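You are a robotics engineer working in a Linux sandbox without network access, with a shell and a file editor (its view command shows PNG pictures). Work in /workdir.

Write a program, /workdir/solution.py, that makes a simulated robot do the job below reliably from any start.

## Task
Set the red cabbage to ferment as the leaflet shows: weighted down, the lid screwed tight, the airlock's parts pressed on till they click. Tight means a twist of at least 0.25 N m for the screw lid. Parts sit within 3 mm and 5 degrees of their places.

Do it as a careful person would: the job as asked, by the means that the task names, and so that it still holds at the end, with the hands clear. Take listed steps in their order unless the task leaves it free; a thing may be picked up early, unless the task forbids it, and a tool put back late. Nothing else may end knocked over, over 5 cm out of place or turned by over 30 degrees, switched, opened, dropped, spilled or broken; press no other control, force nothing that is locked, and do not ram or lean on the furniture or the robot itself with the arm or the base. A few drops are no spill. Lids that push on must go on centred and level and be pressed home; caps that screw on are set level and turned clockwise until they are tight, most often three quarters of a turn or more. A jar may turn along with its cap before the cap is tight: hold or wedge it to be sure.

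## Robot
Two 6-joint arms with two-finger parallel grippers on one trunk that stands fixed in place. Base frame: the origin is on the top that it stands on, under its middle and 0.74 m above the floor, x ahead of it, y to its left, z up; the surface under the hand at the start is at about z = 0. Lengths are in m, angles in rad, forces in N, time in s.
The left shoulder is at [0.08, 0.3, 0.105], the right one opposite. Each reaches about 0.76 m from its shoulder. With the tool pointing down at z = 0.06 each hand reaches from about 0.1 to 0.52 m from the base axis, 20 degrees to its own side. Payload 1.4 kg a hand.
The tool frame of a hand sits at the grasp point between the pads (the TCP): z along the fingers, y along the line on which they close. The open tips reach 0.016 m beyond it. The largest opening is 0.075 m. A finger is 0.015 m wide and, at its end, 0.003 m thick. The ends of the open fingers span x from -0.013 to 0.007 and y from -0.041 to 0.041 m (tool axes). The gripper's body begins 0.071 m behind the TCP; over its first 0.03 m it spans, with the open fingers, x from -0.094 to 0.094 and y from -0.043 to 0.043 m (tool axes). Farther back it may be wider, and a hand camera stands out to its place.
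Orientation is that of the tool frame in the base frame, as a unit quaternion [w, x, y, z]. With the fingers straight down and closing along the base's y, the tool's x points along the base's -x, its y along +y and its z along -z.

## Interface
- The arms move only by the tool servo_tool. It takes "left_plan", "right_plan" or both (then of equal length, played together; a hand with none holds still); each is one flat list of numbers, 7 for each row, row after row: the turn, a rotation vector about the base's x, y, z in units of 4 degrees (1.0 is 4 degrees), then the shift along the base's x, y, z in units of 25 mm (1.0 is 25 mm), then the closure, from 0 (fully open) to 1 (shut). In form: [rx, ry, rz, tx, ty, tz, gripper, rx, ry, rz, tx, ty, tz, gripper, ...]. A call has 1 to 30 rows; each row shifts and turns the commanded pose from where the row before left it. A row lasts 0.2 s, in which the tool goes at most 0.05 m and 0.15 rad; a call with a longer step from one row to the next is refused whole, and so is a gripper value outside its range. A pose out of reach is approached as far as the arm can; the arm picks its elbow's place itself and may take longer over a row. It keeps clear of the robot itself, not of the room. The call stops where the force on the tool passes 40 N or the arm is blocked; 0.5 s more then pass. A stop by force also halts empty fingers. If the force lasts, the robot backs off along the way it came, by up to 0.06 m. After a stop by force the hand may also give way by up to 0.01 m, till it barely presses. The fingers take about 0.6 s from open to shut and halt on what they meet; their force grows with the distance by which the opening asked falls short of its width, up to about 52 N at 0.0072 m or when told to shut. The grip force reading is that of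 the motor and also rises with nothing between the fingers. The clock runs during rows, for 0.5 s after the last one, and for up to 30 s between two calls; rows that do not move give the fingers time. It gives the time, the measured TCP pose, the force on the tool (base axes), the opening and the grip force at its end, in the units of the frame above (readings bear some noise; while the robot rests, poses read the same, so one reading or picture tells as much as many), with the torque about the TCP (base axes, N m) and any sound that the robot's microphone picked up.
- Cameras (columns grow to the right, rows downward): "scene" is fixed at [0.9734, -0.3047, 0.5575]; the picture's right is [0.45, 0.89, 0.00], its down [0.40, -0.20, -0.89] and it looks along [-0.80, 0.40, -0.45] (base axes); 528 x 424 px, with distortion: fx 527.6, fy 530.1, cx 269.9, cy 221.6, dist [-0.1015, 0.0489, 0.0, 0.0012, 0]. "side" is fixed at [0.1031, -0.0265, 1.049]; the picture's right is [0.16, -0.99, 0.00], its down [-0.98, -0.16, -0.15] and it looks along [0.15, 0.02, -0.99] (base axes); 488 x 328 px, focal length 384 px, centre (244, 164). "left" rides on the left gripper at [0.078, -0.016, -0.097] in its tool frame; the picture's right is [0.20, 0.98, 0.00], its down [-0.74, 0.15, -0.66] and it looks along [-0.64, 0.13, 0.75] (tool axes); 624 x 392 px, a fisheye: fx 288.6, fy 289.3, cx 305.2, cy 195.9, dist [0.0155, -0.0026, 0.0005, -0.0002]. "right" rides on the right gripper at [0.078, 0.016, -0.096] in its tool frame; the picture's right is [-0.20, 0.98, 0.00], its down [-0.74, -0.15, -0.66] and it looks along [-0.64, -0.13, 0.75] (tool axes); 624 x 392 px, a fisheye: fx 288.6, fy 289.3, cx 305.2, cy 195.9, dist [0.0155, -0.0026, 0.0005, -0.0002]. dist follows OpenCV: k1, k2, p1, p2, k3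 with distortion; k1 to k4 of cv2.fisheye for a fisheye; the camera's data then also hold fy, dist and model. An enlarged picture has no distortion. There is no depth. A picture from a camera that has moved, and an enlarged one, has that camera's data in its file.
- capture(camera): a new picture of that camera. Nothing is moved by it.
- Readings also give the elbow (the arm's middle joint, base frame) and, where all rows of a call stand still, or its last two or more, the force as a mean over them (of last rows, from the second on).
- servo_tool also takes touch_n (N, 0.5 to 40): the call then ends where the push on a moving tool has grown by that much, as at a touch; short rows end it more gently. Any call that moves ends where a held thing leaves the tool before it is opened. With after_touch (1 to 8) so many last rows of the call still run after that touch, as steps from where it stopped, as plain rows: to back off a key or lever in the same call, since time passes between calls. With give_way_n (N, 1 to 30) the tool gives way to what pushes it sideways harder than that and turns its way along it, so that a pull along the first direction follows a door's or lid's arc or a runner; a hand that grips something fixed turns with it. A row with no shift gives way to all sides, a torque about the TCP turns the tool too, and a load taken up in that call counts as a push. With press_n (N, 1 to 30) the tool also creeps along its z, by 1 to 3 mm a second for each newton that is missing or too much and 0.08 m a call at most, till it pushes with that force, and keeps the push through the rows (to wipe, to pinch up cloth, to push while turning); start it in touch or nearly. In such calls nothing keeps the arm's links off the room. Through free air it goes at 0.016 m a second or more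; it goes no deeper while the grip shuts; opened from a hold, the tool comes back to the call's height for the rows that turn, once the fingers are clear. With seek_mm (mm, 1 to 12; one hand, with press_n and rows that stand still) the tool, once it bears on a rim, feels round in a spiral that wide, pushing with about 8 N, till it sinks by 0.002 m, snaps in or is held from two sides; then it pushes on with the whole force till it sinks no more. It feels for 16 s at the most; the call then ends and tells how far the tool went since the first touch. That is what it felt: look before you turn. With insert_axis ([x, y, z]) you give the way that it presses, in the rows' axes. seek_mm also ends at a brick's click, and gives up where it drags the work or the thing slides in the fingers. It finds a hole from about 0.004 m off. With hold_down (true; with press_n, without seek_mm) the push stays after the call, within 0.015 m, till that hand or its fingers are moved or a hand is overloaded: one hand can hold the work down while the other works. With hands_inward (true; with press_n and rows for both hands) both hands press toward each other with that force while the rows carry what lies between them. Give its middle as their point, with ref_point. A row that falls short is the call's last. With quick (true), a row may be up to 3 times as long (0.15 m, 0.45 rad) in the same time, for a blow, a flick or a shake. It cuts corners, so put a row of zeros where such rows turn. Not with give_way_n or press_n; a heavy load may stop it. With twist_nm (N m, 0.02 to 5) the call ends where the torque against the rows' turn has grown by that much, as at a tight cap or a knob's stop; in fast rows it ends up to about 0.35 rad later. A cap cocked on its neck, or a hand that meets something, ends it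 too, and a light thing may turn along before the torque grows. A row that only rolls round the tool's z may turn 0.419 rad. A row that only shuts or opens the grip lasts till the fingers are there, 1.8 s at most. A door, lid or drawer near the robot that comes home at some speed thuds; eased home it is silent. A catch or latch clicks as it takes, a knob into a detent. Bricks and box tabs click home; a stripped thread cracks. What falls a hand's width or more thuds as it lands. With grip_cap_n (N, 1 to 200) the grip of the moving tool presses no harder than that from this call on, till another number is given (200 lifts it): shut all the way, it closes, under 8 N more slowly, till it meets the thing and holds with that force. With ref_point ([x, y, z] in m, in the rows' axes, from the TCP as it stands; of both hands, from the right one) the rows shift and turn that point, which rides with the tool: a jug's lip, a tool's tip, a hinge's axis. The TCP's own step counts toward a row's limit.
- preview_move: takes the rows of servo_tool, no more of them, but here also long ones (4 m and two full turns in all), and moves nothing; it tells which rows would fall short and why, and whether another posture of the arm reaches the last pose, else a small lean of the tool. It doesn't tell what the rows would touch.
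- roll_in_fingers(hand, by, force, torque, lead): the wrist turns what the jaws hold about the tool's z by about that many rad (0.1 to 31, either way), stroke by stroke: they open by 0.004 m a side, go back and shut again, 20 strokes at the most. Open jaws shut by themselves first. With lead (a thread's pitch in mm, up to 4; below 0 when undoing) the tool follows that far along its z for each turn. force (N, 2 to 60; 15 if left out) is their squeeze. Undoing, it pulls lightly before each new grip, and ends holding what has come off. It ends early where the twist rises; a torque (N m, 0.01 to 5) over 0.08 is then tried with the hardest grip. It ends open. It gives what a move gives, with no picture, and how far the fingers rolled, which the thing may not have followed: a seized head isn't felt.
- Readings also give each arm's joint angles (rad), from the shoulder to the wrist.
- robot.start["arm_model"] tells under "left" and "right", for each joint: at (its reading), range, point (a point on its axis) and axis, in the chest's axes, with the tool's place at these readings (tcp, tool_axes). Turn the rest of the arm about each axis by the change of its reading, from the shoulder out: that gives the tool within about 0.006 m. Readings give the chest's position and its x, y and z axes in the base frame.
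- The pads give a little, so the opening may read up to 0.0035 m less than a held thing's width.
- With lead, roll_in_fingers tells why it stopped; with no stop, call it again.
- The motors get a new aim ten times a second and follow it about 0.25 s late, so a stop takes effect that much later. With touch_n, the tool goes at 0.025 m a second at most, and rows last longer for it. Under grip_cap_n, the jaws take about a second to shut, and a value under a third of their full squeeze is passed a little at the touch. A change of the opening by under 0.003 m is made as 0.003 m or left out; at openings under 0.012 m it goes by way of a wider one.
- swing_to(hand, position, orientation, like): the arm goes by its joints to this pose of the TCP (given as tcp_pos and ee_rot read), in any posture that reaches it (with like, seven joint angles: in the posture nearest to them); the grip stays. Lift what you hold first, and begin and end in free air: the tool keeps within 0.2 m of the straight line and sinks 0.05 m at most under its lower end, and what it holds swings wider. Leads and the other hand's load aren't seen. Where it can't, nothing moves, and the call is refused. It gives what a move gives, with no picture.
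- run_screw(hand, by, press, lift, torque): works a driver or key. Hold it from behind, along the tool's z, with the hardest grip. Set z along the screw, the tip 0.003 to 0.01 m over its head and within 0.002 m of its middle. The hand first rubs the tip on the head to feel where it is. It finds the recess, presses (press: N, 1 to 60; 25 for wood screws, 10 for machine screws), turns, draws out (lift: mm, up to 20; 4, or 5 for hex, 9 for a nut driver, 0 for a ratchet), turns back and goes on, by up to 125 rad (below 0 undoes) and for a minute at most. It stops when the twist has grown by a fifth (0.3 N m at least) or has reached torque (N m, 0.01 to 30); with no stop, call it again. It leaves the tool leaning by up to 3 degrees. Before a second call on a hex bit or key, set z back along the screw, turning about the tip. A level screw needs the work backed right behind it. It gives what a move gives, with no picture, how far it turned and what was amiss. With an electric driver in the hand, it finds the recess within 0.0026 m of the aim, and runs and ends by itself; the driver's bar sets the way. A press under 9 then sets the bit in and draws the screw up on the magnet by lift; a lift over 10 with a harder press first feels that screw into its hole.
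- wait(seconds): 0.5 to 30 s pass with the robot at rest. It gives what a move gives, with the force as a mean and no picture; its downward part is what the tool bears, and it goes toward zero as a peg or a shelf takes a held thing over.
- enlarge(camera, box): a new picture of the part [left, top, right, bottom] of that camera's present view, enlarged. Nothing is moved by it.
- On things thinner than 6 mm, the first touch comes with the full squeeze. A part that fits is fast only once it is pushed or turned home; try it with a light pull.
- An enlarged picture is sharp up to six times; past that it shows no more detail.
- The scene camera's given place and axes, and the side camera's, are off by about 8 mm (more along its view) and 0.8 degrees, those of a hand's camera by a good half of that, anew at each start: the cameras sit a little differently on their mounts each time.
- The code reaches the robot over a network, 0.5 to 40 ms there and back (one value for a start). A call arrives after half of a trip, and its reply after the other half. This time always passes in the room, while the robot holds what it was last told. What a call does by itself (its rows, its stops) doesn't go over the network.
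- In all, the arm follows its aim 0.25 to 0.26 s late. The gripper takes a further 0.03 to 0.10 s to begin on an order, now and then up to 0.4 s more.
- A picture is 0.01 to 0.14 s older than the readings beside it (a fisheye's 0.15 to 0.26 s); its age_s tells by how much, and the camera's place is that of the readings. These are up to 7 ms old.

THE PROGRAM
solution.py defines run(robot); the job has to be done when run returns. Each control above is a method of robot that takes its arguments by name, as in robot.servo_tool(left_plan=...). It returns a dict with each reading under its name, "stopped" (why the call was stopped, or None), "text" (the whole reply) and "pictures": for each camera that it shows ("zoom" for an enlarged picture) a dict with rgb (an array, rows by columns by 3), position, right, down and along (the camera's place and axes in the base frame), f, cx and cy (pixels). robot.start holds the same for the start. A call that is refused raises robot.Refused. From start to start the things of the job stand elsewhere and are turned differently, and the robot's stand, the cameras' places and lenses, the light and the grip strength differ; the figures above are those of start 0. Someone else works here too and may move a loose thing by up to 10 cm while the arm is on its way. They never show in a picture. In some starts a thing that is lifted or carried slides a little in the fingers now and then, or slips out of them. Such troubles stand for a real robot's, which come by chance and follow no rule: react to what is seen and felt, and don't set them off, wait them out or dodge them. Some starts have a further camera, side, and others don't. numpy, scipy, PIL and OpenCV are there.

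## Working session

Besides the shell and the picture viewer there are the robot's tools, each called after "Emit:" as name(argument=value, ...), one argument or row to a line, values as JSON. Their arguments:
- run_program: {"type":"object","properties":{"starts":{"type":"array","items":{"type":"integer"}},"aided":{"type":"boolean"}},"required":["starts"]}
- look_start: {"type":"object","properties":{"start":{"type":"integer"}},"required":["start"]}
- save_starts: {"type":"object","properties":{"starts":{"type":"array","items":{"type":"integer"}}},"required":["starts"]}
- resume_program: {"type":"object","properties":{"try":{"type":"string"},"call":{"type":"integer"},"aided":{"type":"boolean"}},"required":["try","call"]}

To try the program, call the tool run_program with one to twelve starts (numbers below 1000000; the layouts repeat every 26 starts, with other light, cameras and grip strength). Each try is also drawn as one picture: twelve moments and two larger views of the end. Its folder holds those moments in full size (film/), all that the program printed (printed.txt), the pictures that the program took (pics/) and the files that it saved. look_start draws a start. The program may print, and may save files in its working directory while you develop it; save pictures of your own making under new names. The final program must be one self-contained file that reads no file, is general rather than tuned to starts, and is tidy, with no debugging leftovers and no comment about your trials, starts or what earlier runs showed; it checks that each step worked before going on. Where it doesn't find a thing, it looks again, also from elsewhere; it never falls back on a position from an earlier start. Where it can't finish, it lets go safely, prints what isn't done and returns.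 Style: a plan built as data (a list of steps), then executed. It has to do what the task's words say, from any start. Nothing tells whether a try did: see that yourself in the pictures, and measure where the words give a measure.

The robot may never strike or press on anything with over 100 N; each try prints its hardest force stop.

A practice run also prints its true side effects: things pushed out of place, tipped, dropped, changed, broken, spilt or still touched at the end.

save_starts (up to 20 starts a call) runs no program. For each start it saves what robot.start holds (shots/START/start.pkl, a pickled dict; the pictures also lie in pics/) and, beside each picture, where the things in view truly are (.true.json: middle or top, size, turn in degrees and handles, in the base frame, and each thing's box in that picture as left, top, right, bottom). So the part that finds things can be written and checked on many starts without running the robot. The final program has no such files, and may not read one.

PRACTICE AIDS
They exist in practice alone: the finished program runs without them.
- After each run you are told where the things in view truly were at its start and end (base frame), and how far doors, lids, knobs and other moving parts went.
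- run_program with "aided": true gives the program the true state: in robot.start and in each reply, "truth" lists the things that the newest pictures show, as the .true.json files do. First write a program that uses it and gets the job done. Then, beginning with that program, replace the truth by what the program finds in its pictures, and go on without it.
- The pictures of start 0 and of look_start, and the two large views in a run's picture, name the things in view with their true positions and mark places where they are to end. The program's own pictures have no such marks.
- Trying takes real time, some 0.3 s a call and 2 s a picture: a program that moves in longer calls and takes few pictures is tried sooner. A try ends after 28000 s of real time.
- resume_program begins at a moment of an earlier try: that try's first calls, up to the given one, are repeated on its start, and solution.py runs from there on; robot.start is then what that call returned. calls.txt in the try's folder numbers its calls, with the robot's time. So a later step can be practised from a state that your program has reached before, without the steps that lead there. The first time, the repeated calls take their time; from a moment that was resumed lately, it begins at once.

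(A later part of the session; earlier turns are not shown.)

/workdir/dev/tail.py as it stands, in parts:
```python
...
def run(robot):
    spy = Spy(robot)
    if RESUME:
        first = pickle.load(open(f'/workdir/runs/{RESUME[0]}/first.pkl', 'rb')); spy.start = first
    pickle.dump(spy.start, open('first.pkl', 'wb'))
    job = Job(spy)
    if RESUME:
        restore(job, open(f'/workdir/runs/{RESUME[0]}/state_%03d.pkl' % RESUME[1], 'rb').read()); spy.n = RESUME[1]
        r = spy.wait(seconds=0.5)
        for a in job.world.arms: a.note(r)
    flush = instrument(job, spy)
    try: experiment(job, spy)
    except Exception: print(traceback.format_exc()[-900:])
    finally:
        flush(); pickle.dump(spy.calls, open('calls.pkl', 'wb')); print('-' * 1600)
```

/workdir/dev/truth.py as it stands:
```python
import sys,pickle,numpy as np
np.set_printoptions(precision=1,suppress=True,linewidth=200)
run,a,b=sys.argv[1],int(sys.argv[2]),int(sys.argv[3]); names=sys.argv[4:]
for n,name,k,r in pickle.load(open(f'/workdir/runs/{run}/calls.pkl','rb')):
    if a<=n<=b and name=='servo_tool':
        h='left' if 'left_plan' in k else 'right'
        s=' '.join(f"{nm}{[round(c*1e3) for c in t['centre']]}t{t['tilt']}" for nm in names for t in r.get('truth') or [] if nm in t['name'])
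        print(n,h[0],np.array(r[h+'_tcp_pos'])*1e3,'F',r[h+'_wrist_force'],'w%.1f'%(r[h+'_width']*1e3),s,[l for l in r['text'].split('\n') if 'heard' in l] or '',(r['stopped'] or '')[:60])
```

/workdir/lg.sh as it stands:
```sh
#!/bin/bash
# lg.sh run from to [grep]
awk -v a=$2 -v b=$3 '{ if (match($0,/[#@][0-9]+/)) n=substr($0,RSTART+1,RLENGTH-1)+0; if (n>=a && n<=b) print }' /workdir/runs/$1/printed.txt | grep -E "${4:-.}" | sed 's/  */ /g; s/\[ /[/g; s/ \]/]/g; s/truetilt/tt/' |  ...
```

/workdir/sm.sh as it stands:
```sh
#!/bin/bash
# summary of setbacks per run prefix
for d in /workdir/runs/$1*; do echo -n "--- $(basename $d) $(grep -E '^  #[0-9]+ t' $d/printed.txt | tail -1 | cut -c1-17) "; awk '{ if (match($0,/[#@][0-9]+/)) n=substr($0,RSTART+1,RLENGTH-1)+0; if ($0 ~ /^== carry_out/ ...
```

```bash
cd /workdir && cat src/g_job.py; ./sm.sh 019
```

```text
# ---------------------------------------------------------------- handling a part

def hold_of(kind, spin, tilt, side):
    """The tool's pose in the frame of a part that it holds."""
    axes = attitude(spin, tilt)
    pads = kind.grip_height * MM * UP + side * kind.grip_side * MM * axes[:, 1]
    return Pose(pads - axes @ PADS, axes)


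@dataclass
class Grasp:
    arm: Arm
    taking: Pose    # the tool in the part's frame where the part waits
    putting: Pose   # the same where the part is to go


class Hands:
    """Takes parts and lets go of them."""

    def __init__(self, world, pilot, lookout):
        self.world, self.pilot, self.lookout = world, pilot, lookout

    def grasps(self, arm, part, base, step, tilt):
        """Grasps at this tilt that suit both taking the part and putting it in, with their costs."""
        world, kind, opening = self.world, part.kind, part.opening()
        sweep = [-STROKE / 2, STROKE / 2] if step.action == "screw" else [0]
        for side in (-1, 1) if kind.grip_side else (0,):
            def putting(spin):
                tools = [hold_of(kind, spin + turn, tilt, side) + base.pose.outer(height * MM * UP)
                         for height in (step.mouth + 12, step.seat) for turn in sweep]
                return self.pilot.awkwardness(arm, tools, opening,
                                              [part, *world.arms, *world.assembly()],
                                              0.4 if step.action == "press" else 0.2)

            put_cost, heading = cheapest(putting, arm.heading(base.pose.p), 15 * DEG, 1)
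            for turn in np.arange(-108, 109, 12) * DEG if put_cost < np.inf else ():
                hold = hold_of(kind, arm.heading(part.pose.p) + turn, tilt, side)
                tool = part.pose @ hold
                cost = self.pilot.awkwardness(arm, [tool, tool + 35 * MM * UP], opening,
                                              [part, *world.arms])
                if cost < np.inf:
                    repeats = sum(np.linalg.norm(rotvec(tool.R @ R.T)) < 0.35 for R in part.tried)
                    cost += put_cost + 3 * tilt + 0.2 * turn ** 2 + 0.3 * repeats ** 2
                    cost += 3 * self.pilot.obscurity(arm, tool + 12 * MM * UP, part)
                    yield cost, Grasp(arm, hold, hold_of(kind, heading + sweep[-1], tilt, side))

    def choose_grasp(self, arm, part, base, step):
        options = []
        for tilt in np.arange(10, 61, 5) * DEG:
            options += self.grasps(arm, part, base, step, tilt)
            if len(options) > 45:
                break
        for _, grasp in sorted(options, key=lambda option: option[0]):
            nearest = part.pose @ grasp.taking + 4 * MM * unit(arm.foot - part.pose.p)
            if arm.reaches(self.world.reading_for(arm, nearest)):
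                return grasp
        return None

    def take(self, arm, part, hold):
        """Comes down on a part, looking at it on the way, and grips it."""
        hover = part.shape.height - part.kind.grip_height * MM + 30 * MM
        part.tried.append((part.pose @ hold).R)
        self.pilot.travel(arm, part.pose @ hold + hover * UP, part.opening())
        for heights in ((hover, 12 * MM), (12 * MM, MM)):
            expected = part.pose.p
            self.world.unsettle(part)
            self.lookout.locate(arm, part)
            if np.linalg.norm(part.pose.p - expected) > 12 * MM:
                raise Setback(f"the {part.name} has been moved")
            tools = [part.pose @ hold + height * UP for height in heights]
            self.pilot.glide(arm, *tools, pace=10 * MM, rest=1)
        self.seize(arm, part, hold)

    def seize(self, arm, part, hold):
        """Shuts the fingers on a part, which brings it midway between them."""
        self.pilot.settle(arm, part.pose @ hold, tolerance=MM)
        arm.grip(part.kind.grip_force)
        width = part.kind.grip_width
        if not 0.6 * width < arm.opening / MM < width + 5:   # rubber gives in the grip
            arm.open(max(part.opening(), arm.opening + 8 * MM))
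            self.world.forget(part)
            raise Setback(f"the fingers missed the {part.name}")
        held = self.world.tool(arm).inverse() @ part.pose
        aside = held.outer(hold.outer(PADS))[1]
        self.world.put(part, held + [0, -aside, 0], np.zeros((6, 6)), holder=arm)
        self.world.unsettle(part, 0.7)

    def let_go(self, part, pose, gap, base=None):
        """Opens the fingers; the part should come to rest in this pose."""
        part.holder.open(part.opening(gap))
        self.world.strain(part.holder)
        self.world.put(part, pose, World.DROP, base=base)

    def put_back(self, part):
        """Sets a part down where it was taken from."""
        arm, tool = part.holder, part.taken_from @ part.grasp.taking
        self.pilot.travel(arm, tool + 40 * MM * UP)
        self.pilot.glide(arm, tool + 2 * MM * UP, pace=6 * MM, rest=1)
        self.let_go(part, part.taken_from, 9)


# ---------------------------------------------------------------- the job

class Job:
    ATTEMPTS = 7
    LEAD = 4.2 * MM              # of the lid's thread
    TWIST = 0.4                  # N m, well over what counts as tight
    PUSHES = (12, 19, 26, 32)    # N, tried in turn on a push fit

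    def __init__(self, robot):
        self.troubles = (Setback, robot.Refused)
        self.world = World([Arm(robot, "left"), Arm(robot, "right")])
        self.pilot = Pilot(self.world)
        self.lookout = Lookout(self.world, self.pilot)
        self.hands = Hands(self.world, self.pilot, self.lookout)
        self.worker = self.world.arms[0]

    def fetch(self, part, base, step):
        """Picks the part up, with the nearer hand if that one can."""
        for arm in sorted(self.world.arms, key=lambda a: np.linalg.norm(a.foot - part.pose.p)):
            self.worker = arm
            self.lookout.make_way(self.world.partner(arm), part)
            part.grasp = self.hands.choose_grasp(arm, part, base, step)
            if part.grasp:
                self.hands.take(arm, part, part.grasp.taking)
                part.taken_from = self.world.pose(part)
                self.pilot.rise(arm, (40 if part.kind.rest else 15) * MM)
                return
        raise Setback(f"no hand reaches the {part.name}")

    def tool_for(self, part, base, height):
        """The tool's pose that holds the part upright at a height over the base's foot."""
        axes = part.grasp.putting.R
        axes = turn_onto(axes @ part.pose.axis, UP) @ axes
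        return Pose(base.pose.outer(height * MM * UP) - axes @ part.pose.p, axes)

    def offer(self, part, base, step):
        """Brings the part right over its base."""
        world, arm = self.world, part.holder
        self.pilot.travel(arm, self.tool_for(part, base, step.mouth + 22))
        for height, doubt in ((step.mouth + 9, 1), (step.mouth + 2.5, 0.4)):
            world.unsettle(base, doubt)
            world.unsettle(part, doubt)
            seen = self.lookout.watch_with_both(arm, part, base)
            if base not in seen:
                world.forget(base)
            if len(seen) < 2:
                raise Setback(f"the {part.name} is not seen over the {base.name}")
            self.pilot.settle(arm, self.tool_for(part, base, height), part.pose.p, 2 * doubt * MM)
        arm.heard = ""

    def placing(self, part, base):
        """A part's height over its base's foot and offset from its axis (mm), and its lean."""
        pose = self.world.pose(part)
        x, y, z = base.pose.inner(pose.p) / MM
        return z, np.hypot(x, y), angle_between(pose.axis, UP)

    def is_in(self, part, base, step):
        height, offset, lean = self.placing(part, base)
        highest = max(step.mouth - 2, step.seat + step.fall + 2.5)
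        return step.seat - 8 < height < highest and offset < 5 and lean < 12 * DEG

    def lower(self, part, base, height):
        way = self.placing(part, base)[0] - height
        if way > 0.5:
            tool = self.world.tool(part.holder) + -way * MM * UP
            self.pilot.glide(part.holder, tool, pace=4 * MM, rest=1)

    def glance(self, part, base):
        """Has both hands see how a part sits on its base."""
        if part.holder:
            self.world.strain(part.holder)
            self.world.unsettle(part)
        self.world.unsettle(base, 0.4)
        return self.lookout.watch_with_both(self.worker, part, base)

    def insert(self, part, base, step):
        """Lowers the part as far as it goes freely, making sure that it has cleared the rim."""
        lowest = step.seat + step.fall
        self.lower(part, base, max(step.mouth - 7, lowest))
        self.glance(part, base)
        if not self.is_in(part, base, step):
            raise Setback(f"the {part.name} is caught on the {base.name}")
        self.lower(part, base, lowest)

    def leave(self, part, base, height, gap):
        self.hands.let_go(part, Pose(base.pose.outer(height * MM * UP)), gap, base)

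    def lay(self, part, base, step):
        """Leaves the part on its seat and takes the hand up clear of it."""
        world, arm = self.world, part.holder
        self.leave(part, base, step.seat, step.ease)
        top = max(each.pose.p[2] + each.shape.height for each in world.assembly())
        self.pilot.rise(arm, top + 28 * MM - world.tool(arm).p[2])

    def press(self, part, base, step):
        """Pushes the part straight down, harder and harder, until it is heard to click."""
        arm = part.holder
        asked = arm.reading
        home = asked + (step.seat - self.placing(part, base)[0]) * MM * UP
        for force in self.PUSHES:
            if arm.has_heard_click():
                break
            start, asked = asked, arm.bearing_down(home, force)
            arm.play([asked], start=start, pace=8 * MM, rest=1)
            home.p[2] = min(home.p[2], arm.reading.p[2] + force * arm.GIVE)   # the pads may slide
        arm.play([home], start=asked, pace=15 * MM)
        if not arm.has_heard_click():
            raise Setback(f"the {part.name} has not clicked")
        self.lay(part, base, step)

    def swing(self, arm, pivot, angle, lead=0.0):
        """Poses, as the motors read them, that swing the tool about an upright axis."""
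        tool, count = self.world.tool(arm), int(abs(angle) / (6.5 * DEG)) + 2
        screw = np.r_[lead / (2 * np.pi) * UP, UP]
        return [self.world.reading_for(arm, tool.moved(turn * screw, pivot))
                for turn in np.linspace(0, angle, count)]

    def screw(self, part, base, step):
        """Turns the lid clockwise until it is tight. Bearing down on it keeps the jar still."""
        arm, world = part.holder, self.world
        for force in np.linspace(7, 20, 16):
            pivot = world.pose(part).outer(part.kind.grip_height * MM * UP)
            free = self.swing(arm, pivot, -STROKE, self.LEAD)
            loaded = [arm.bearing_down(pose, force) for pose in free]
            arm.play(loaded[:1], start=free[0], pace=15 * MM)
            if arm.play(loaded[1:], start=loaded[0], twist_nm=self.TWIST)["stopped"]:
                return self.lay(part, base, step)
            arm.play(free[-1:], start=loaded[-1], pace=20 * MM)
            self.leave(part, base, self.placing(part, base)[0], 9)
            self.glance(part, base)
            arm.play([each + 2 * MM * UP for each in self.swing(arm, part.pose.p, STROKE)], rest=1)
            self.lookout.watch(arm, part, base)
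            self.hands.seize(arm, part, part.grasp.putting)
        raise Setback(f"the {part.name} does not get tight")

    def is_seated(self, part, base, step):
        if part not in self.glance(part, base):
            self.world.loosen([part], 16 * World.DROP)
            if part not in self.glance(part, base):
                part.fitted = False
                self.world.forget(part)
                raise Setback(f"the {part.name} is not seen on the {base.name}")
        height, offset, lean = self.placing(part, base)
        proud = height + part.shape.radius / MM * np.sin(lean) - step.seat
        return proud < max(3.5, 0.6 * step.fall) and offset < 5

    def recover(self, part, base, step):
        """After a setback, lets go of a part that is in its base, and notices one that slipped."""
        part.holder.play([], rest=2)
        slipped = part.holder.opening < 3 * MM
        over = base.pose and self.placing(part, base)[1] < 15
        if over and (slipped or self.is_in(part, base, step)):
            self.lay(part, base, step)
        elif slipped:
            self.world.forget(part)

    def carry_out(self, step):
        """Takes a step from whatever state it is in to its end."""
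        part, base = self.world.parts[step.part], self.world.parts[step.base]
        if part.holder:
            self.recover(part, base, step)
        self.lookout.search(self.worker, [part, base])
        if part.fitted:
            if self.is_seated(part, base, step) and step.action == "lay":
                return
            self.hands.take(self.worker, part, part.grasp.putting)
        elif not part.holder:
            self.fetch(part, base, step)
        if not self.is_in(part, base, step):
            self.offer(part, base, step)
        self.insert(part, base, step)
        getattr(self, step.action)(part, base, step)
        if not self.is_seated(part, base, step):
            raise Setback(f"the {part.name} sits askew on the {base.name}")

    def achieve(self, step):
        for _ in range(self.ATTEMPTS):
            try:
                self.carry_out(step)
                return True
            except self.troubles as trouble:
                print(f"Setback with the {step.part}: {trouble}")
        return False

    def retire(self, arm):
        """Sets down what the hand still holds and takes it clear."""
        try:
            if part := self.world.load(arm):
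                self.hands.put_back(part)
            self.pilot.travel(arm, self.lookout.station(arm, 0))
        except self.troubles as trouble:
            print(f"The {arm.name} hand could not withdraw: {trouble}")

    def work(self, plan):
        left = list(plan)
        while left and self.achieve(left[0]):
            left.pop(0)
        for arm in (self.worker, self.world.partner(self.worker)):
            self.retire(arm)
        print("Not done: " + ", ".join(step.part for step in left) if left else "Done.")


def run(robot):
    Job(robot).work(PLAN)
--- 019_start11   #458 t656/1490  plat@0 weig@47 weig@72 gask@100 lid@125 
   !!154 the lid is caught on the jar
lid@154 ring@262 bung@291 
   !!297 stopped in row 5 (right hand): the force on the tool passed its limit at 46 N (the readings are from after the stop); the commanded pose is now the measured one
bung@297 
   !!321 the bung is caught on the lid
bung@321 
   !!328 the bung is not seen on the lid
bung@328 
   !!360 the bung is nowhere to be seen
bung@360 
   !!391 the bung is nowhere to be seen
bung@391 
   !!422 the bung is nowhere to be seen
bung@422 
   !!456 the bung is nowhere to be seen
Not done: bung, cup, float, cap
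--- 019_start12   #334 t388/1110  plat@0 weig@45 weig@71 gask@101 
   !!124 the gasket sits askew on the jar
gask@124 lid@138 ring@248 
   !!265 no free way for the hand
ring@265 
   !!274 stopped in row 5 (left hand): the force on the tool passed its limit at 44 N (the readings are from after the stop); the commanded pose is now the measured one
ring@274 
   !!280 no free way for the hand
ring@280 
   !!294 the fingers missed the ring
ring@294 
   !!319 no free way for the hand
ring@319 
   !!326 the left hand cannot reach
ring@326 
   !!332 the left hand cannot reach
The left hand could not withdraw: the left hand cannot reach
Not done: ring, bung, cup, float, cap
--- 019_start15   #376 t460/1432  plat@0 weig@48 weig@78 gask@103 lid@129 ring@238 bung@266 
   !!295 stopped in row 4 (right hand): the force on the tool passed its limit at 42 N (the readings are from after the stop); the commanded pose is now the measured one
bung@295 
   !!299 the bung is not seen over the lid
bung@299 
   !!318 stopped in row 6 (right hand): the arm was blocked (hand on something outside); the commanded pose is now the measured one
bung@318 
   !!322 the bung is not seen over the lid
bung@322 
   !!341 stopped in row 6 (right hand): the arm was blocked (hand on something outside); the commanded pose is now the measured one
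bung@341 
   !!345 the bung is not seen over the lid
bung@345 
   !!369 stopped in row 6 (right hand): the force on the tool passed its limit at 40 N (the readings are from after the stop); the commanded pose is now the measured one
Not done: bung, cup, float, cap
--- 019_start17   #428 t516/1397  plat@0 weig@49 weig@76 gask@106 
   !!132 the gasket sits askew on the jar
gask@132 
   !!146 the gasket sits askew on the jar
gask@146 lid@161 ring@275 bung@304 cup@334 floa@363 cap@394 Done.
--- 019_start18   #460 t593/1579  plat@0 
   !!62 the fingers missed the plate
plat@62 weig@100 weig@125 gask@150 lid@174 ring@290 bung@317 
   !!347 stopped in row 4 (right hand): the force on the tool passed its limit at 40 N (the readings are from after the stop); the commanded pose is now the measured one
bung@347 cup@369 floa@398 cap@427 Done.
--- 019_start2   #416 t508/1461  plat@0 weig@58 weig@87 
   !!90 the weight 2 is not where it was
weig@90 gask@117 lid@141 ring@248 bung@273 
   !!306 the bung has not clicked
bung@306 
   !!324 stopped in row 4 (right hand): the force on the tool passed its limit at 41 N (the readings are from after the stop); the commanded pose is now the measured one
bung@324 
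   !!326 the right hand cannot reach
bung@326 cup@345 floa@371 
   !!387 the float is not seen over the cup
floa@387 
   !!391 the float is not seen over the cup
floa@391 
   !!395 the float is not seen over the cup
floa@395 
   !!399 the float is not seen over the cup
floa@399 
   !!403 the float is not seen over the cup
floa@403 
   !!407 the float is not seen over the cup
floa@407 
   !!411 the float is not seen over the cup
Not done: float, cap
--- 019_start21   #420 t490/1370  plat@0 weig@51 
   !!61 stopped in row 4 (left hand): the held thing left the tool; the commanded pose is now the measured one
weig@61 weig@95 gask@122 
   !!147 the gasket sits askew on the jar
gask@147 lid@162 ring@279 bung@306 
   !!335 the bung has not clicked
bung@335 
   !!355 the bung has not clicked
bung@355 
   !!373 stopped in row 4 (right hand): the force on the tool passed its limit at 40 N (the readings are from after the stop); the commanded pose is now the measured one
bung@373 
   !!375 the right hand cannot reach
bung@375 
   !!393 the bung has not clicked
bung@393 
   !!411 stopped in row 4 (right hand): the force on the tool passed its limit at 40 N (the readings are from after the stop); the commanded pose is now the measured one
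bung@411 
   !!413 the right hand cannot reach
Not done: bung, cup, float, cap
--- 019_start22   #8 t12/39 l n3  plat@0 
   !!7 no free way for the hand
plat@7 
   !!7 no free way for the hand
plat@7 
   !!7 no free way for the hand
plat@7 
   !!7 no free way for the hand
plat@7 
   !!7 no free way for the hand
plat@7 
   !!7 no free way for the hand
plat@7 
   !!7 no free way for the hand
The right hand could not withdraw: no free way for the hand
Not done: plate, weight 1, weight 2, gasket, lid, ring, bung, cup, float, cap
--- 019_start3   #301 t338/902 r plat@0 weig@50 weig@75 gask@100 
   !!122 the gasket is caught on the jar
gask@122 lid@127 ring@239 
   !!261 no free way for the hand
ring@261 
   !!283 no free way for the hand
ring@283 
   !!291 the left hand cannot reach
ring@291 
   !!293 the left hand cannot reach
ring@293 
   !!295 the left hand cannot reach
ring@295 
   !!297 the left hand cannot reach
ring@297 
   !!299 the left hand cannot reach
The left hand could not withdraw: the left hand cannot reach
Not done: ring, bung, cup, float, cap
--- 019_start8   #315 t378/971 l plat@0 weig@59 weig@82 gask@107 
   !!135 the gasket sits askew on the jar
gask@135 lid@149 ring@264 bung@292 
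   !!303 no free way for the hand
bung@303 
   !!304 no free way for the hand
bung@304 
   !!305 no free way for the hand
bung@305 
   !!306 no free way for the hand
bung@306 
   !!307 no free way for the hand
bung@307 
   !!308 no free way for the hand
bung@308 
   !!309 no free way for the hand
Not done: bung, cup, float, cap
```

```bash
cd /workdir && sed -i "s/print('-' \* 1600)/print('-' * 2500)/" dev/tail.py; W=230 ./lg.sh 019_start21 306 356; python3 dev/truth.py 019_start21 325 356 bung jar lid
```

```text
 @306 l lid ok s0.70 x0 tw[0.1 -0.6 0.3][0.1 0. 0.] at[326.3 55.7 159.5] lean[0.2 -0.] err[6.4 8.7 0.4] tt 0 yaw 136.0
 @306 l ring ok s0.79 x1 tw[0.7 0.1 -0.6][0.2 0.1 0.3] at[326.9 55.6 179.4] lean[0. -0.3] err[6.9 9.6 0.1] tt 0 yaw -155.0
 SEAT ring True [0.2 0.5 0.3]
== carry_out after #306 bung cpu 40
 #307 t344/939 l n16 d[-137. 137. 9.1] r[-6.3 -6.5 0.2] -> [186.8 176.9 245.2] w75.2/0 F[0.4 -0.8 2.7] T[0.05, 0.05, 0.03] 
== choose_grasp after #307 right cpu 40
 #308 preview_move every row is in reach None
 grasp right tilt 35 spin -41
== take after #308 right cpu 42
 #309 t353/949 r n30 d[0.9 33.9 3.6] r[20.8 8.8 -100.7] -> [233.5 -78.6 251.1] w43.6/0 F[1.1 -2.6 -5.] T[0.03, 0.05, 0.01] 
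 #310 t355/951 r n9 d[-34.8 -73.2 -157.6] r[-19. 8.9 -2.9] -> [198.3 -154.2 96.1] w43.6/0 F[-1. 0. 1.7] T[0.0, 0.07, -0.06] 
 @311 r bung ok s0.73 x6 tw[-3.5 -2.5 -7.][0.5 -0.1 -0.2] at[203.8 -161.2 25.9] lean[0. 0.] err[0.8 6.8 -0.1] tt 0 yaw -94.0
 #312 t357/955 r n5 d[-2. 4.9 -22.3] r[-0.5 -0.3 -0.5] -> [197.4 -149.4 72.3] w43.6/0 F[-1.1 1. 1.9] T[0.0, 0.06, -0.01] 
 @313 r bung ok s0.63 x0 tw[0.3 -0.6 -1.2][0.4 -0. 0.2] at[203.3 -160.3 25.9] lean[0. 0.] err[0.3 7.7 -0.1] tt 0 yaw -94.0
 #314 t358/959 r n4 d[-1.5 1.3 -9.5] r[0.4 0.1 0.] -> [196. -147.7 63.3] w43.6/0 F[0.5 -0.4 3.] T[-0.02, 0.07, 0.04] 
 #315 t359/960 r n1 d[-0.3 -0.9 -1.4] r[-0.4 0.2 -0.] -> [195.6 -147.8 61.1] w43.6/0 F[0.3 -3.6 0.8] T[0.02, 0.06, 0.05] 
 #316 t361/965 r n2 d[0. 0. 0.] r[0. 0. 0.] -> [196. -148.2 61.4] w20.8/27 F[0.9 1.9 0.1] T[-0.02, 0.03, -0.02] {'grip_cap_n': 30} 
 #317 t363/969 r n6 d[-0.6 -1.8 39.9] r[0. -0. 0.] -> [196.5 -149.5 99.8] w20.8/27 F[-1.1 1. -2.4] T[0.07, -0.06, -0.02] 
== offer after #317 bung cpu 42
 #318 t369/978 r n30 d[91.7 186.1 170.6] r[1.7 -16.3 75.7] -> [286. 33.1 270.9] w20.8/28 F[-1.3 0.8 2.3] T[-0.08, 0.04, -0.08] 
 #319 t371/984 r n7 d[26.4 20.1 1.] r[-2.7 -6.9 16.9] -> [313.6 53.6 270.3] w20.8/28 F[-0.6 0. -1.8] T[-0.08, 0.01, -0.07] 
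 @320 l lid ok s0.76 x0 tw[-0.6 0.4 0.7][0. -0. -0.2] at[326.4 54.4 159.6] lean[0.3 -0.] err[6.5 7.4 0.5] tt 0 yaw 136.0
 @320 l bung ok s0.73 x1 tw[-1.2 2. 2.8][0.3 -0.2 -0.8] at[325.1 50.9 225.9] lean[0.7 1.1] err[6.3 8.1 0.9] tt 1 yaw -1.0
 @321 r bung ok s0.57 x5 tw[-1.5 -0.4 2.5][-0.6 -0.2 -1.1] at[326.5 50.9 226.4] lean[-0.2 1.4] err[7.4 8.3 1.4] tt 1 yaw -1.0
 @321 r lid ok s0.68 x1 tw[0.5 0.4 0.2][-0.3 0. -0.1] at[326.1 55.1 159.5] lean[0.2 -0.] err[6.2 8.1 0.4] tt 0 yaw 136.0
 #322 t373/996 r n3 d[-0.1 3.1 -13.8] r[1.5 0.1 0.7] -> [313.4 57.1 256.6] w24.4/32 F[2.5 6.7 3.] T[-0.09, 0.04, -0.11] 
 @323 l lid ok s0.73 x0 tw[-0.2 -0. 0.3][0. -0. -0.1] at[326.2 55. 159.5] lean[0.2 -0.] err[6.3 8. 0.4] tt 0 yaw 136.0
 @323 l bung ok s0.83 x1 tw[-0.2 -0.6 0.6][-0.6 -0.2 -0.3] at[325.8 54.2 210.8] lean[0.2 0.4] err[7.9 7.3 -0.2] tt 1 yaw 0.0
 @324 r bung ok s0.82 x6 tw[1. -0.3 0.9][-0.6 0.2 0.7] at[325.8 55.4 211.7] lean[0.1 -0.2] err[7.8 7.4 0.7] tt 1 yaw 0.0
 @324 r lid ok s0.67 x1 tw[-0.5 0.2 -0.5][-0.2 0. -0.] at[326.3 54.8 159.5] lean[0.2 -0.] err[6.4 7.7 0.4] tt 0 yaw 136.0
 #325 t374/1003 r n1 d[1.2 -0.4 -5.9] r[-0.7 0.5 -0.2] -> [313.8 56.4 251.2] w24.8/32 F[1.6 4.8 2.6] T[-0.06, 0.05, -0.06] 
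 #326 t375/1007 r n1 d[1.1 0.8 0.3] r[0.1 -0.1 -0.1] -> [314.5 57.3 252.3] w24.8/32 F[-4.5 -5.3 -4.1] T[-0.06, 0.03, -0.05] 
== insert after #326 bung cpu 43
 #327 t376/1011 r n4 d[0.1 0.3 -10.2] r[-0. 0. 0.] -> [314.8 58. 239.8] w24.8/32 F[5.1 5.6 4.7] T[-0.04, 0.03, -0.01] 
 @328 l lid ok s0.67 x0 tw[-0.1 0. 0.][-0. -0. -0.1] at[326.3 54.7 159.5] lean[0.2 -0.] err[6.4 7.7 0.4] tt 0 yaw 136.0
 @328 l bung ok s0.79 x0 tw[0.2 0.8 0.3][-0.1 -0.1 -0.2] at[326.5 55.1 194.8] lean[0.8 1.] err[6.7 8.3 0.8] tt 1 yaw 0.0
 @329 r bung ok s0.89 x1 tw[0.4 -0.5 0.8][-0.4 0.2 0.4] at[326.4 55.6 195.2] lean[0.7 0.5] err[6.5 8.8 1.2] tt 1 yaw 0.0
 @329 r lid ok s0.64 x1 tw[0.3 0.3 -0.6][-0.2 -0. -0.1] at[326.1 54.7 159.6] lean[0.2 -0.] err[6.2 7.7 0.5] tt 0 yaw 136.0
 #330 t378/1020 r n2 d[0. 0.1 -2.6] r[0. 0. -0.] -> [314.6 58. 237.1] w24.8/32 F[3.3 6. 4.4] T[-0.06, 0.03, -0.02] 
== press after #330 bung cpu 44
 #331 t380/1028 r n7 d[-14.9 -20.2 -28.5] r[-6.5 4.8 0.1] -> [312.2 56.4 231.] w24.8/32 F[0.8 0.9 13.] T[-0.07, 0.01, 0.04] 
 #332 t381/1034 r n5 d[-9.3 -12.7 -13.2] r[-3.8 2.8 0.] -> [311. 54.9 226.7] w24.4/32 F[-0.5 -0.1 19.5] T[-0.06, -0.05, -0.01] 
 #333 t383/1042 r n5 d[-9.7 -13.2 -13.] r[-3.8 2.8 0.] -> [311. 55.1 221.6] w24.4/32 F[1.2 2.9 24.4] T[-0.22, 0.04, -0.02] 
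 #334 t384/1048 r n4 d[-8.6 -11.8 -11.5] r[-3.2 2.4 0.] -> [310.4 55.2 218.8] w24.4/32 F[-1.8 -0.6 33.6] T[-0.26, 0.03, -0.04] 
 #335 t386/1058 r n8 d[42.6 57.9 59.2] r[17.2 -12.8 -0.1] -> [314.6 57.5 233.5] w24.4/32 F[-3.2 -4.7 -2.7] T[-0.08, 0.05, 0.02] 
!! SETBACK in press the bung has not clicked
!! SETBACK in carry_out the bung has not clicked
Setback with the bung: the bung has not clicked
== carry_out after #335 bung cpu 44
== recover after #335 bung cpu 44
 #336 t387/1061 r n2 d[0. 0. 0.] r[0. 0. 0.] -> [315.1 58. 233.6] w24.4/32 F[-3.7 -5.2 -4.4] T[-0.02, 0.03, 0.0] 
== lay after #336 bung cpu 44
 #337 t388/1062 r n1 d[0. 0. 0.] r[0. 0. 0.] -> [315.5 58.1 233.9] w38.4/0 F[-1.1 -1.7 -0.6] T[-0.08, 0.01, -0.01] 
 #338 t389/1063 r n4 d[-1. -1.5 23.6] r[0. -0. 0.] -> [316.6 59.2 259.9] w38.4/0 F[-4.4 -5.3 -5.8] T[0.04, -0.07, 0.01] 
== is_seated after #338 bung cpu 44
 @339 l lid ok s0.67 x0 tw[-0.2 -0.1 0.3][0. -0. -0.1] at[326.2 54.5 159.5] lean[0.2 -0.] err[6.3 7.5 0.4] tt 0 yaw 136.0
 @339 l bung ok s0.92 x0 tw[0.7 0. 0.1][0.3 0. -0.1] at[326.7 55. 189.3] lean[0.3 0.] err[6.7 8. 0.3] tt 0 yaw 0.0
 @340 r lid ok s0.60 x0 tw[-0.4 -0.9 -0.][0.2 -0. -0.1] at[326.2 54.5 159.5] lean[0.2 -0.] err[6.3 7.5 0.4] tt 0 yaw 136.0
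 @340 r bung ok s0.89 x0 tw[0.1 0.2 0.1][-0.3 0. -0.1] at[326.7 55.1 189.4] lean[0.1 -0.] err[6.7 8.1 0.4] tt 0 yaw 0.0
 SEAT bung True [0.1 0.7 0.2]
== take after #340 right cpu 44
 #341 t391/1069 r n4 d[-1.5 -2.1 7.4] r[-1.4 0.4 -0.4] -> [313.8 57.8 267.5] w44.4/0 F[-3.8 -5.4 -5.9] T[0.09, 0.0, 0.1] 
 @342 r bung ok s0.82 x1 tw[1.7 0. -0.4][-0.1 -0. -0.1] at[325.5 56.2 189.4] lean[0.1 -0.] err[5.5 9.2 0.4] tt 0 yaw 0.0
 #343 t393/1073 r n5 d[0.1 0.5 -20.7] r[-0.2 -0.2 -0.5] -> [311.9 55.4 241.8] w44.4/0 F[3.8 4.5 3.9] T[-0.09, 0.04, 0.05] 
 @344 r bung ok s0.80 x1 tw[0.5 1.1 0.8][-0.7 0.1 -0.1] at[326.1 57.4 189.5] lean[-0. -0.1] err[6.1 10.3 0.5] tt 0 yaw 0.0
 #345 t394/1076 r n4 d[2.9 4.4 -5.1] r[1.6 -0.8 -0.] -> [315.9 59. 235.4] w44.4/0 F[4.2 6.3 5.] T[-0.09, 0.03, 0.02] 
 #346 t395/1077 r n1 d[-1.3 0.9 0.7] r[0.1 -0.1 0.2] -> [314.6 61.1 236.5] w44.4/0 F[2.2 0.9 -1.] T[-0.07, 0.02, 0.03] 
 #347 t396/1078 r n1 d[-0.1 -1.2 -0.4] r[-0.1 0.1 -0.1] -> [314.3 60. 236.2] w44.4/0 F[4.4 5.2 3.9] T[-0.07, 0.02, -0.01] 
 #348 t398/1081 r n2 d[0. 0. 0.] r[0. 0. 0.] -> [314.2 59.9 236.8] w24.4/30 F[3.7 5.5 3.2] T[-0.05, 0.08, 0.01] {'grip_cap_n': 30} 
== insert after #348 bung cpu 45
 @349 l lid ok s0.66 x2 tw[-1.7 0.3 1.8][0. -0.1 -0.1] at[325.9 55.3 159.7] lean[0.2 -0.] err[6. 8.3 0.6] tt 0 yaw 136.0
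 @349 l bung ok s0.72 x0 tw[-1.1 0.7 0.5][-0.9 -0.3 -0.6] at[325.9 56.1 190.] lean[-0.3 0.8] err[5.8 9.3 0.] tt 1 yaw -3.0
 @350 r bung ok s0.85 x1 tw[-0.5 -0.8 -0.4][-0.3 0. 0.1] at[326.1 56.1 190.] lean[-0.5 0.7] err[6. 9.3 -0.] tt 1 yaw -3.0
 @350 r lid ok s0.63 x1 tw[0.4 -0.1 -0.8][-0.3 -0. -0.2] at[325.6 55.2 159.6] lean[0.2 -0.] err[5.6 8.2 0.5] tt 0 yaw 136.0
== press after #350 bung cpu 45
 #351 t400/1094 r n7 d[-15.3 -20.5 -27.5] r[-6.6 4.9 0.1] -> [313.2 58.1 232.] w24.4/29 F[0.9 0.9 15.] T[-0.04, 0.2, 0.04] 
 #352 t402/1100 r n5 d[-9.5 -12.9 -13.8] r[-3.8 2.9 0.] -> [311.2 57.2 228.2] w24.4/30 F[-1.9 -1.8 18.1] T[0.06, 0.09, 0.04] 
 #353 t403/1108 r n5 d[-9.9 -13.5 -13.4] r[-3.8 2.9 0.] -> [311.2 57.1 222.4] w24.4/30 F[-0.2 0.9 24.1] T[-0.13, 0.09, 0.01] 
 #354 t404/1114 r n4 d[-8.9 -12.1 -12.4] r[-3.3 2.5 0.] -> [309. 57.8 219.3] w24.4/30 F[3. 3. 37.4] T[-0.05, 0.19, 0.07] 
 #355 t406/1124 r n8 d[43.6 59.1 60.5] r[17.6 -13.1 -0.2] -> [314.3 59. 234.1] w24.4/30 F[-0.1 0.7 3.5] T[-0.14, 0.1, 0.0] 
!! SETBACK in press the bung has not clicked
!! SETBACK in carry_out the bung has not clicked
Setback with the bung: the bung has not clicked
== carry_out after #355 bung cpu 45
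== recover after #355 bung cpu 45
 #356 t407/1128 r n2 d[0. 0. 0.] r[0. 0. 0.] -> [314.4 59.1 234.2] w24.4/29 F[-0.6 -2. 2.7] T[-0.06, 0.09, 0.01] 
== lay after #356 bung cpu 45
325 r [313.8  56.4 251.2] F [1.6, 4.8, 2.6] w24.8 bung[318, 46, 219]t1 jar[320, 47, 92]t0 lid[320, 47, 181]t0  
326 r [314.5  57.3 252.3] F [-4.5, -5.3, -4.1] w24.8 bung[319, 47, 221]t1 jar[320, 47, 92]t0 lid[320, 47, 181]t0  
327 r [314.8  58.  239.8] F [5.1, 5.6, 4.7] w24.8 bung[320, 47, 207]t1 jar[320, 47, 92]t0 lid[320, 47, 181]t0  
330 r [314.6  58.  237.1] F [3.3, 6.0, 4.4] w24.8 bung[320, 47, 205]t1 jar[320, 47, 92]t0 lid[320, 47, 181]t0  
331 r [312.2  56.4 231. ] F [0.8, 0.9, 13.0] w24.8 bung[319, 46, 202]t1 jar[320, 47, 92]t0 lid[320, 47, 181]t0  
332 r [311.   54.9 226.7] F [-0.5, -0.1, 19.5] w24.4 bung[319, 46, 202]t0 jar[320, 47, 92]t0 lid[320, 47, 181]t0  
333 r [311.   55.1 221.6] F [1.2, 2.9, 24.4] w24.4 bung[319, 46, 202]t0 jar[320, 47, 92]t0 lid[320, 47, 181]t0  
334 r [310.4  55.2 218.8] F [-1.8, -0.6, 33.6] w24.4 bung[319, 46, 202]t0 jar[320, 47, 92]t0 lid[320, 47, 181]t0  
335 r [314.6  57.5 233.5] F [-3.2, -4.7, -2.7] w24.4 bung[320, 47, 202]t1 jar[320, 47, 92]t0 lid[320, 47, 181]t0  
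336 r [315.1  58.  233.6] F [-3.7, -5.2, -4.4] w24.4 bung[320, 47, 202]t1 jar[320, 47, 92]t0 lid[320, 47, 181]t0  
337 r [315.5  58.1 233.9] F [-1.1, -1.7, -0.6] w38.4 bung[320, 47, 202]t0 jar[320, 47, 92]t0 lid[320, 47, 181]t0  
338 r [316.6  59.2 259.9] F [-4.4, -5.3, -5.8] w38.4 bung[320, 47, 202]t0 jar[320, 47, 92]t0 lid[320, 47, 181]t0  
341 r [313.8  57.8 267.5] F [-3.8, -5.4, -5.9] w44.4 bung[320, 47, 202]t0 jar[320, 47, 92]t0 lid[320, 47, 181]t0  
343 r [311.9  55.4 241.8] F [3.8, 4.5, 3.9] w44.4 bung[320, 47, 202]t0 jar[320, 47, 92]t0 lid[320, 47, 181]t0  
345 r [315.9  59.  235.4] F [4.2, 6.3, 5.0] w44.4 bung[320, 47, 202]t0 jar[320, 47, 92]t0 lid[320, 47, 181]t0  
346 r [314.6  61.1 236.5] F [2.2, 0.9, -1.0] w44.4 bung[320, 47, 202]t0 jar[320, 47, 92]t0 lid[320, 47, 181]t0  
347 r [314.3  60.  236.2] F [4.4, 5.2, 3.9] w44.4 bung[320, 47, 202]t0 jar[320, 47, 92]t0 lid[320, 47, 181]t0  
348 r [314.2  59.9 236.8] F [3.7, 5.5, 3.2] w24.4 bung[320, 47, 203]t1 jar[320, 47, 92]t0 lid[320, 47, 181]t0  
351 r [313.2  58.1 232. ] F [0.9, 0.9, 15.0] w24.4 bung[320, 47, 202]t1 jar[320, 47, 92]t0 lid[320, 47, 181]t0  
352 r [311.2  57.2 228.2] F [-1.9, -1.8, 18.1] w24.4 bung[319, 47, 202]t0 jar[320, 47, 92]t0 lid[320, 47, 181]t0  
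353 r [311.2  57.1 222.4] F [-0.2, 0.9, 24.1] w24.4 bung[319, 47, 202]t0 jar[320, 47, 92]t0 lid[320, 47, 181]t0  
354 r [309.   57.8 219.3] F [3.0, 3.0, 37.4] w24.4 bung[319, 47, 202]t0 jar[320, 47, 92]t0 lid[320, 47, 181]t0  
355 r [314.3  59.  234.1] F [-0.1, 0.7, 3.5] w24.4 bung[319, 47, 202]t1 jar[320, 47, 92]t0 lid[320, 47, 181]t0  
356 r [314.4  59.1 234.2] F [-0.6, -2.0, 2.7] w24.4 bung[319, 47, 202]t1 jar[320, 47, 92]t0 lid[320, 47, 181]t0  
```

```bash
cd /workdir && cat dev/truth.py; for d in runs/016* runs/017* runs/019*; do echo "--- $d"; awk '/^== press/{p=1; print} /^== (lay|recover|is_seated)/{p=0} p&&/^  #/{print} /grasp (left|right)/{g=$0} /^== press/{print g}' $d/printed.txt | sed -E 's/ t[0-9]+\/[0-9]+//; s/d\[[^]]*\] r\[[^]]*\]//; s/T\[[^]]*\]//; s/  */ /g; s/stopped in row ([0-9]).*limit at ([0-9]+) N.*/STOP \2/' | cut -c1-110; done | head -150
```

```text
import sys,pickle,numpy as np
np.set_printoptions(precision=1,suppress=True,linewidth=200)
run,a,b=sys.argv[1],int(sys.argv[2]),int(sys.argv[3]); names=sys.argv[4:]
for n,name,k,r in pickle.load(open(f'/workdir/runs/{run}/calls.pkl','rb')):
    if a<=n<=b and name=='servo_tool':
        h='left' if 'left_plan' in k else 'right'
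        s=' '.join(f"{nm}{[round(c*1e3) for c in t['centre']]}t{t['tilt']}" for nm in names for t in r.get('truth') or [] if nm in t['name'])
        print(n,h[0],np.array(r[h+'_tcp_pos'])*1e3,'F',r[h+'_wrist_force'],'w%.1f'%(r[h+'_width']*1e3),s,[l for l in r['text'].split('\n') if 'heard' in l] or '',(r['stopped'] or '')[:60])
--- runs/016_start18
--- runs/016_start3
--- runs/016_start4
--- runs/016_start6
--- runs/016_start7
--- runs/016_start9
--- runs/017_start7
== press after #290 bung cpu 5
 grasp right tilt 30 spin 74
 #293 r n4 -> [300.9 44.5 226.4] w23.2/31 F[-3.9 -3.6 20.5] 
 #296 r n4 -> [300.8 43.7 222.2] w23.2/30 F[-2.3 -3.5 18.6] 
 #299 r n4 -> [300.1 43.2 218.5] w23.2/31 F[-3.8 -3.1 21.8] 
 #302 r n4 -> [300.3 42.9 214.3] w23.2/32 F[ 0.5 1.7 24.9] ['heard: snap']
 #305 r n5 -> [300.9 46.1 223.6] w23.2/31 F[-1.1 -0.8 5.6] 
 #306 r n1 -> [300.1 45.4 223.1] w38.2/0 F[2.6 3.3 4.4] 
 #307 r n3 -> [302.4 47.3 235.6] w38.2/0 F[-3.8 -6.3 -5.9] 
 #310 preview_move every row is in reach None
 #311 r n21 -> [ 210.6 -233.8 128.8] w52.2/0 F[0.9 0.8 2.3] 
 #313 r n7 -> [ 214.2 -230.1 84.7] w52.2/0 F[0. 2.3 1.9] 
 #315 r n4 -> [ 214. -229.1 74.3] w52.2/0 F[ 0.7 -0.4 1.7] 
 #316 r n2 -> [ 214.7 -229.4 73.9] w32.5/21 F[0.8 1.1 4.1] {'grip_cap_n': 25} 
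 #317 r n6 -> [ 216.5 -229.6 114.5] w32.5/22 F[-0.4 -2. -3.7] 
 #318 r n22 -> [300.6 45. 294.8] w32.5/22 F[-3.2 -5.7 -6.4] 
 #321 r n3 -> [301.3 44.7 279.7] w32.5/21 F[3.5 6.8 5.8] 
 #322 r n1 -> [303.2 47.1 285. ] w32.5/21 F[-3.7 -4.8 -6.2] 
 #323 r n1 -> [302.5 45.7 280.5] w32.5/21 F[-2.1 -1.8 -4.6] 
 #326 r n1 -> [302.9 45.4 277.5] w32.5/22 F[-4.1 -5.2 -5.6] 
 #327 r n1 -> [303.8 45.1 275.7] w32.5/22 F[-2.7 -2. -1.7] 
 #328 r n4 -> [304.1 46. 262.9] w32.5/21 F[3.2 7.3 4.9] 
 #331 r n3 -> [303.5 45.8 254.8] w32.5/21 F[3.6 5.7 5.2] 
== press after #331 cup cpu 13
 grasp right tilt 40 spin -14
 #334 r n5 -> [303. 45.4 251.6] w32.5/22 F[ 1.7 3.5 10. ] 
 #337 r n4 -> [302.5 43.8 249.7] w32.5/22 F[-1.4 0.1 9.2] 
 #340 r n4 -> [301.9 43.3 248.4] w32.5/22 F[ 0.6 3.4 15.9] 
 #343 r n4 -> [301.3 43. 245.7] w32.5/21 F[ 0.3 1.1 15.3] ['heard: snap']
 #346 r n7 -> [302.8 45.5 252.5] w32.5/21 F[4.3 5.2 2.9] 
 #347 r n1 -> [302.5 45.8 251.7] w46.5/0 F[0.5 0. 0. ] 
 #348 r n7 -> [303.2 45.5 298.6] w46.5/0 F[2.9 3.3 3.6] 
 #351 preview_move every row is in reach None
 #352 r n24 -> [ 290.9 -251.1 80. ] w39.4/0 F[-1.3 2.6 0.6] 
 #354 r n5 -> [ 291.9 -251. 56.5] w39.4/0 F[-0.7 0.5 1.7] 
 #356 r n4 -> [ 292. -251.3 46.9] w39.4/0 F[-1.5 1.3 2.5] 
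 #357 r n1 -> [ 291.5 -250.8 43.9] w39.4/0 F[-2.6 1.4 -2.2] 
 #358 r n1 -> [ 291.8 -250.2 44.4] w39.4/0 F[-3.3 0.2 -2.3] 
 #359 r n2 -> [ 292.9 -249.4 46.6] w20.4/11 F[-2.7 -0.3 0.7] {'grip_cap_n': 12} 
 #360 r n3 -> [ 295.3 -250.4 63.7] w20.4/11 F[1.9 0.9 1.5] 
 #361 r n26 -> [301. 44.3 328.9] w20.4/11 F[-2.4 -4.5 -7.5] 
 #364 r n3 -> [300.8 43.6 309.9] w20.4/11 F[1.3 1.4 0.1] 
 #365 r n1 -> [302. 44.3 314.6] w20.4/11 F[ 1.4 -1.5 0.3] 
 #368 r n2 -> [302.9 44.9 307.3] w20.4/11 F[4.1 4.8 6.6] 
 #369 r n1 -> [302.5 46.5 311. ] w20.4/10 F[-1.4 -2.4 -5. ] 
 #370 r n1 -> [300.6 43.7 306.8] w20.4/11 F[4.4 4.3 6.1] 
 #371 r n1 -> [302.3 45.8 310.7] w20.4/10 F[-2.8 -4.5 -6.2] 
 #372 r n1 -> [302.2 45.5 308.8] w20.4/11 F[0.2 0.7 2.7] 
 #373 r n4 -> [301.2 45.7 296.5] w20.4/11 F[3.4 4.3 6.1] 
 #376 r n4 -> [301.5 46. 288.4] w20.4/11 F[3.7 4.5 6.9] 
== press after #401 cap cpu 28
 grasp right tilt 40 spin 90
 #404 r n5 -> [302.4 42.6 280. ] w40.4/17 F[-2.7 -1. 4.7] 
 #407 r n4 -> [300.8 40.9 277.2] w40.4/16 F[-0.4 1.9 12.3] ['heard: snap']
 #410 r n4 -> [300.2 40.1 273.4] w40.4/17 F[ 1.1 2.3 15.1] 
 #413 r n4 -> [298.3 37.3 266.8] w40.4/19 F[ 1.1 4.6 13.9] 
 #416 r n7 -> [297.6 38.2 272.5] w40.4/19 F[-0.4 -0.4 -9. ] 
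 #417 r n1 -> [301.5 43.8 280.9] w53.2/0 F[-1.6 -0.8 -2.9] 
 #418 r n3 -> [302.9 45.2 301.3] w53.2/0 F[-3.4 -5.4 -7.7] 
--- runs/019_start11
--- runs/019_start12
--- runs/019_start15
== press after #292 bung cpu 37
 grasp right tilt 35 spin -40
 #293 r n7 -> [287.8 52.2 216.9] w23.9/27 F[-2.9 -2.5 20.9] 
 #294 r n4 -> [287.9 52.4 210.7] w23.5/27 F[-0.6 -0.3 27.2] 
 #295 r n4 -> [289.1 55.5 220.7] w23.3/26 F[-5.2 -8.1 11.5] STOP 42
== press after #315 bung cpu 40
 grasp right tilt 35 spin -40
 #316 r n10 -> [284.9 46.9 208. ] w23.3/26 F[-4.6 -6.9 20.3] ['stops so far: 1, the hardest at 42 N']
 #317 r n6 -> [286.8 50.2 204.7] w23.3/26 F[-5.5 -9.4 25.7] ['stops so far: 1, the hardest at 42 N']
 #318 r n6 -> [289.8 53. 215.6] w23.3/27 F[-2.9 -4.4 9.8] stopped in row 6 (right hand): the arm was blocked (
== press after #338 bung cpu 44
 grasp right tilt 35 spin -40
 #339 r n10 -> [287.7 52.6 208.6] w23.3/26 F[-6.5 -8.4 19.5] ['stops so far: 2, the hardest at 42 N']
 #340 r n6 -> [288.4 54.4 204.4] w23.3/27 F[ -8.2 -12.3 26.9] ['stops so far: 2, the hardest at 42 N']
 #341 r n6 -> [290.9 58.9 216.1] w23.3/26 F[-3.2 -5.1 10.1] stopped in row 6 (right hand): the arm was blocked
== press after #366 bung cpu 48
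 grasp right tilt 35 spin -40
 #367 r n9 -> [288.8 53.2 213.2] w23.3/26 F[-4. -3.4 18.9] ['stops so far: 3, the hardest at 42 N']
 #368 r n6 -> [287.7 52.2 206.6] w23.3/26 F[-4.4 -5.9 22.1] ['stops so far: 3, the hardest at 42 N']
 #369 r n6 -> [289.4 56.2 218.4] w23.3/26 F[-3.5 -5.6 12.3] STOP 40
 #370 r n30 -> [249.6 -29.6 325.3] w23.3/26 F[ 1.9 -0.6 -3. ] ['stops so far: 4, the hardest at 42 N']
 #371 r n15 -> [ 178. -180. 81.3] w23.3/26 F[0.5 1.7 1.7] ['stops so far: 4, the hardest at 42 N']
 #372 r n5 -> [ 182.2 -183.9 63.1] w23.3/26 F[ 0.5 -0.3 10.3] ['stops so far: 4, the hardest at 42 N']
 #373 r n1 -> [ 182.8 -178.7 60.5] w44.3/0 F[ 0.4 -1.2 2.2] ['stops so far: 4, the hardest at 42 N']
 #374 r n30 -> [ 210.6 -221.7 206.6] w44.3/0 F[1.1 1.6 2.2] ['stops so far: 4, the hardest at 42 N']
 #375 r n11 -> [ 221.2 -254.7 208.2] w44.3/0 F[-2.2 1.5 -3.3] ['stops so far: 4, the hardest at 42 N']
 #376 l n11 -> [222.9 256.5 214.1] w74.8/0 F[2.3 0.7 3.2] ['stops so far: 4, the hardest at 42 N']
--- runs/019_start17
== press after #328 bung cpu 41
 grasp right tilt 35 spin -38
 #329 r n6 -> [293.5 74.7 220.9] w24.9/32 F[-2.9 -4.3 17.5] ['heard: snap']
 #330 r n3 -> [294.6 76. 224.8] w24.9/32 F[-0.3 0. 7.9] 
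== press after #356 cup cpu 45
 grasp right tilt 40 spin -5
 #357 r n7 -> [294.4 72. 250.1] w33.0/25 F[-1.9 -3.6 11.7] 
 #358 r n5 -> [292. 71.5 245.3] w33.0/25 F[-1.2 -3.5 17.4] ['heard: snap']
 #359 r n5 -> [294.8 74.2 253. ] w33.0/25 F[-3.1 -3.3 -5.3] 
== press after #420 cap cpu 57
 grasp right tilt 40 spin 120
 #421 r n7 -> [293.6 73. 278. ] w40.2/24 F[-2.4 -4. 7.9] ['heard: snap']
 #422 r n3 -> [295.5 73.8 281.8] w40.2/24 F[ -4.6 -5.4 -11.6] 
--- runs/019_start18
== press after #344 bung cpu 52
 grasp right tilt 35 spin -49
 #345 r n7 -> [361.6 63.4 227.2] w24.6/32 F[-2.4 -2.6 24.8] 
 #346 r n5 -> [361. 65. 220.] w24.6/30 F[-5. -6. 24.5] 
 #347 r n5 -> [363.9 65.4 231.2] w24.6/30 F[-6.6 -8.5 9.1] STOP 40
== press after #361 bung cpu 53
 grasp right tilt 35 spin -49
 #362 r n7 -> [363. 62.8 235.9] w24.9/31 F[-2.6 -2.7 17.9] ['stops so far: 1, the hardest at 40 N']
 #363 r n5 -> [362.7 63.1 228.5] w24.9/30 F[-0.3 -0.9 23. ] ['stops so far: 1, the hardest at 40 N']
 #364 r n5 -> [362.2 63.4 221.4] w24.9/31 F[ 1.6 2.4 27.9] ['heard: snap', 'stops so far: 1, the hardest at 40
 #365 r n7 -> [364.4 65.5 233.9] w24.9/31 F[ 2.1 2.3 10.6] ['stops so far: 1, the hardest at 40 N']
== press after #391 cup cpu 58
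 grasp right tilt 40 spin -2
 #392 r n7 -> [362. 61.4 259.5] w33.3/25 F[ 1.3 1.7 14.1] ['stops so far: 1, the hardest at 40 N']
 #393 r n5 -> [361.3 61. 255.8] w33.3/25 F[-1.4 -1.4 16.2] ['heard: snap', 'stops so far: 1, the hardest at 40
 #394 r n6 -> [363.4 63.3 262.5] w33.3/24 F[ -5.1 -6. -11. ] ['stops so far: 1, the hardest at 40 N']
== press after #452 cap cpu 71
 grasp right tilt 40 spin -32
 #453 r n7 -> [360.2 62.4 285.8] w40.0/25 F[-0.4 -0.8 16. ] ['heard: snap', 'stops so far: 1, the hardest at 4
 #454 r n4 -> [363.1 63.1 289.9] w40.0/25 F[-5. -6.2 -8.6] ['stops so far: 1, the hardest at 40 N']
--- runs/019_start2
== press after #301 bung cpu 45
 grasp right tilt 40 spin -47
 #302 r n7 -> [358.3 71.2 225.8] w25.0/32 F[-1.5 0.4 14. ] 
 #303 r n5 -> [357.3 70.2 221.8] w25.0/32 F[-1.2 1.5 20.8] 
 #304 r n5 -> [356.6 70.4 215.6] w25.0/32 F[-0.5 0.4 22.4] 
 #305 r n4 -> [356.4 70.3 213. ] w25.0/32 F[ 0.9 3.7 38.5] 
 #306 r n9 -> [360.5 74. 229.2] w25.0/32 F[-5.5 -5.5 -3.3] 
== press after #320 bung cpu 46
 grasp right tilt 40 spin -47
 #321 r n7 -> [359.9 74.6 229.6] w24.2/29 F[-0.8 -0.4 17.2] 
 #322 r n5 -> [359.6 73.3 224.4] w24.2/29 F[-0.5 0.2 21.2] 
 #323 r n5 -> [359.6 73.4 218.6] w24.2/29 F[-4.8 -5.2 23.6] 
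 #324 r n4 -> [361.3 76.2 231.3] w24.2/29 F[-6.2 -8.3 10.5] STOP 41
== press after #340 bung cpu 48
 grasp right tilt 40 spin -47
 #341 r n1 -> [361.8 74.3 232.2] w23.0/28 F[3.2 5.1 5.6] ['stops so far: 1, the hardest at 41 N']
== press after #364 cup cpu 52
 grasp right tilt 45 spin 60
```

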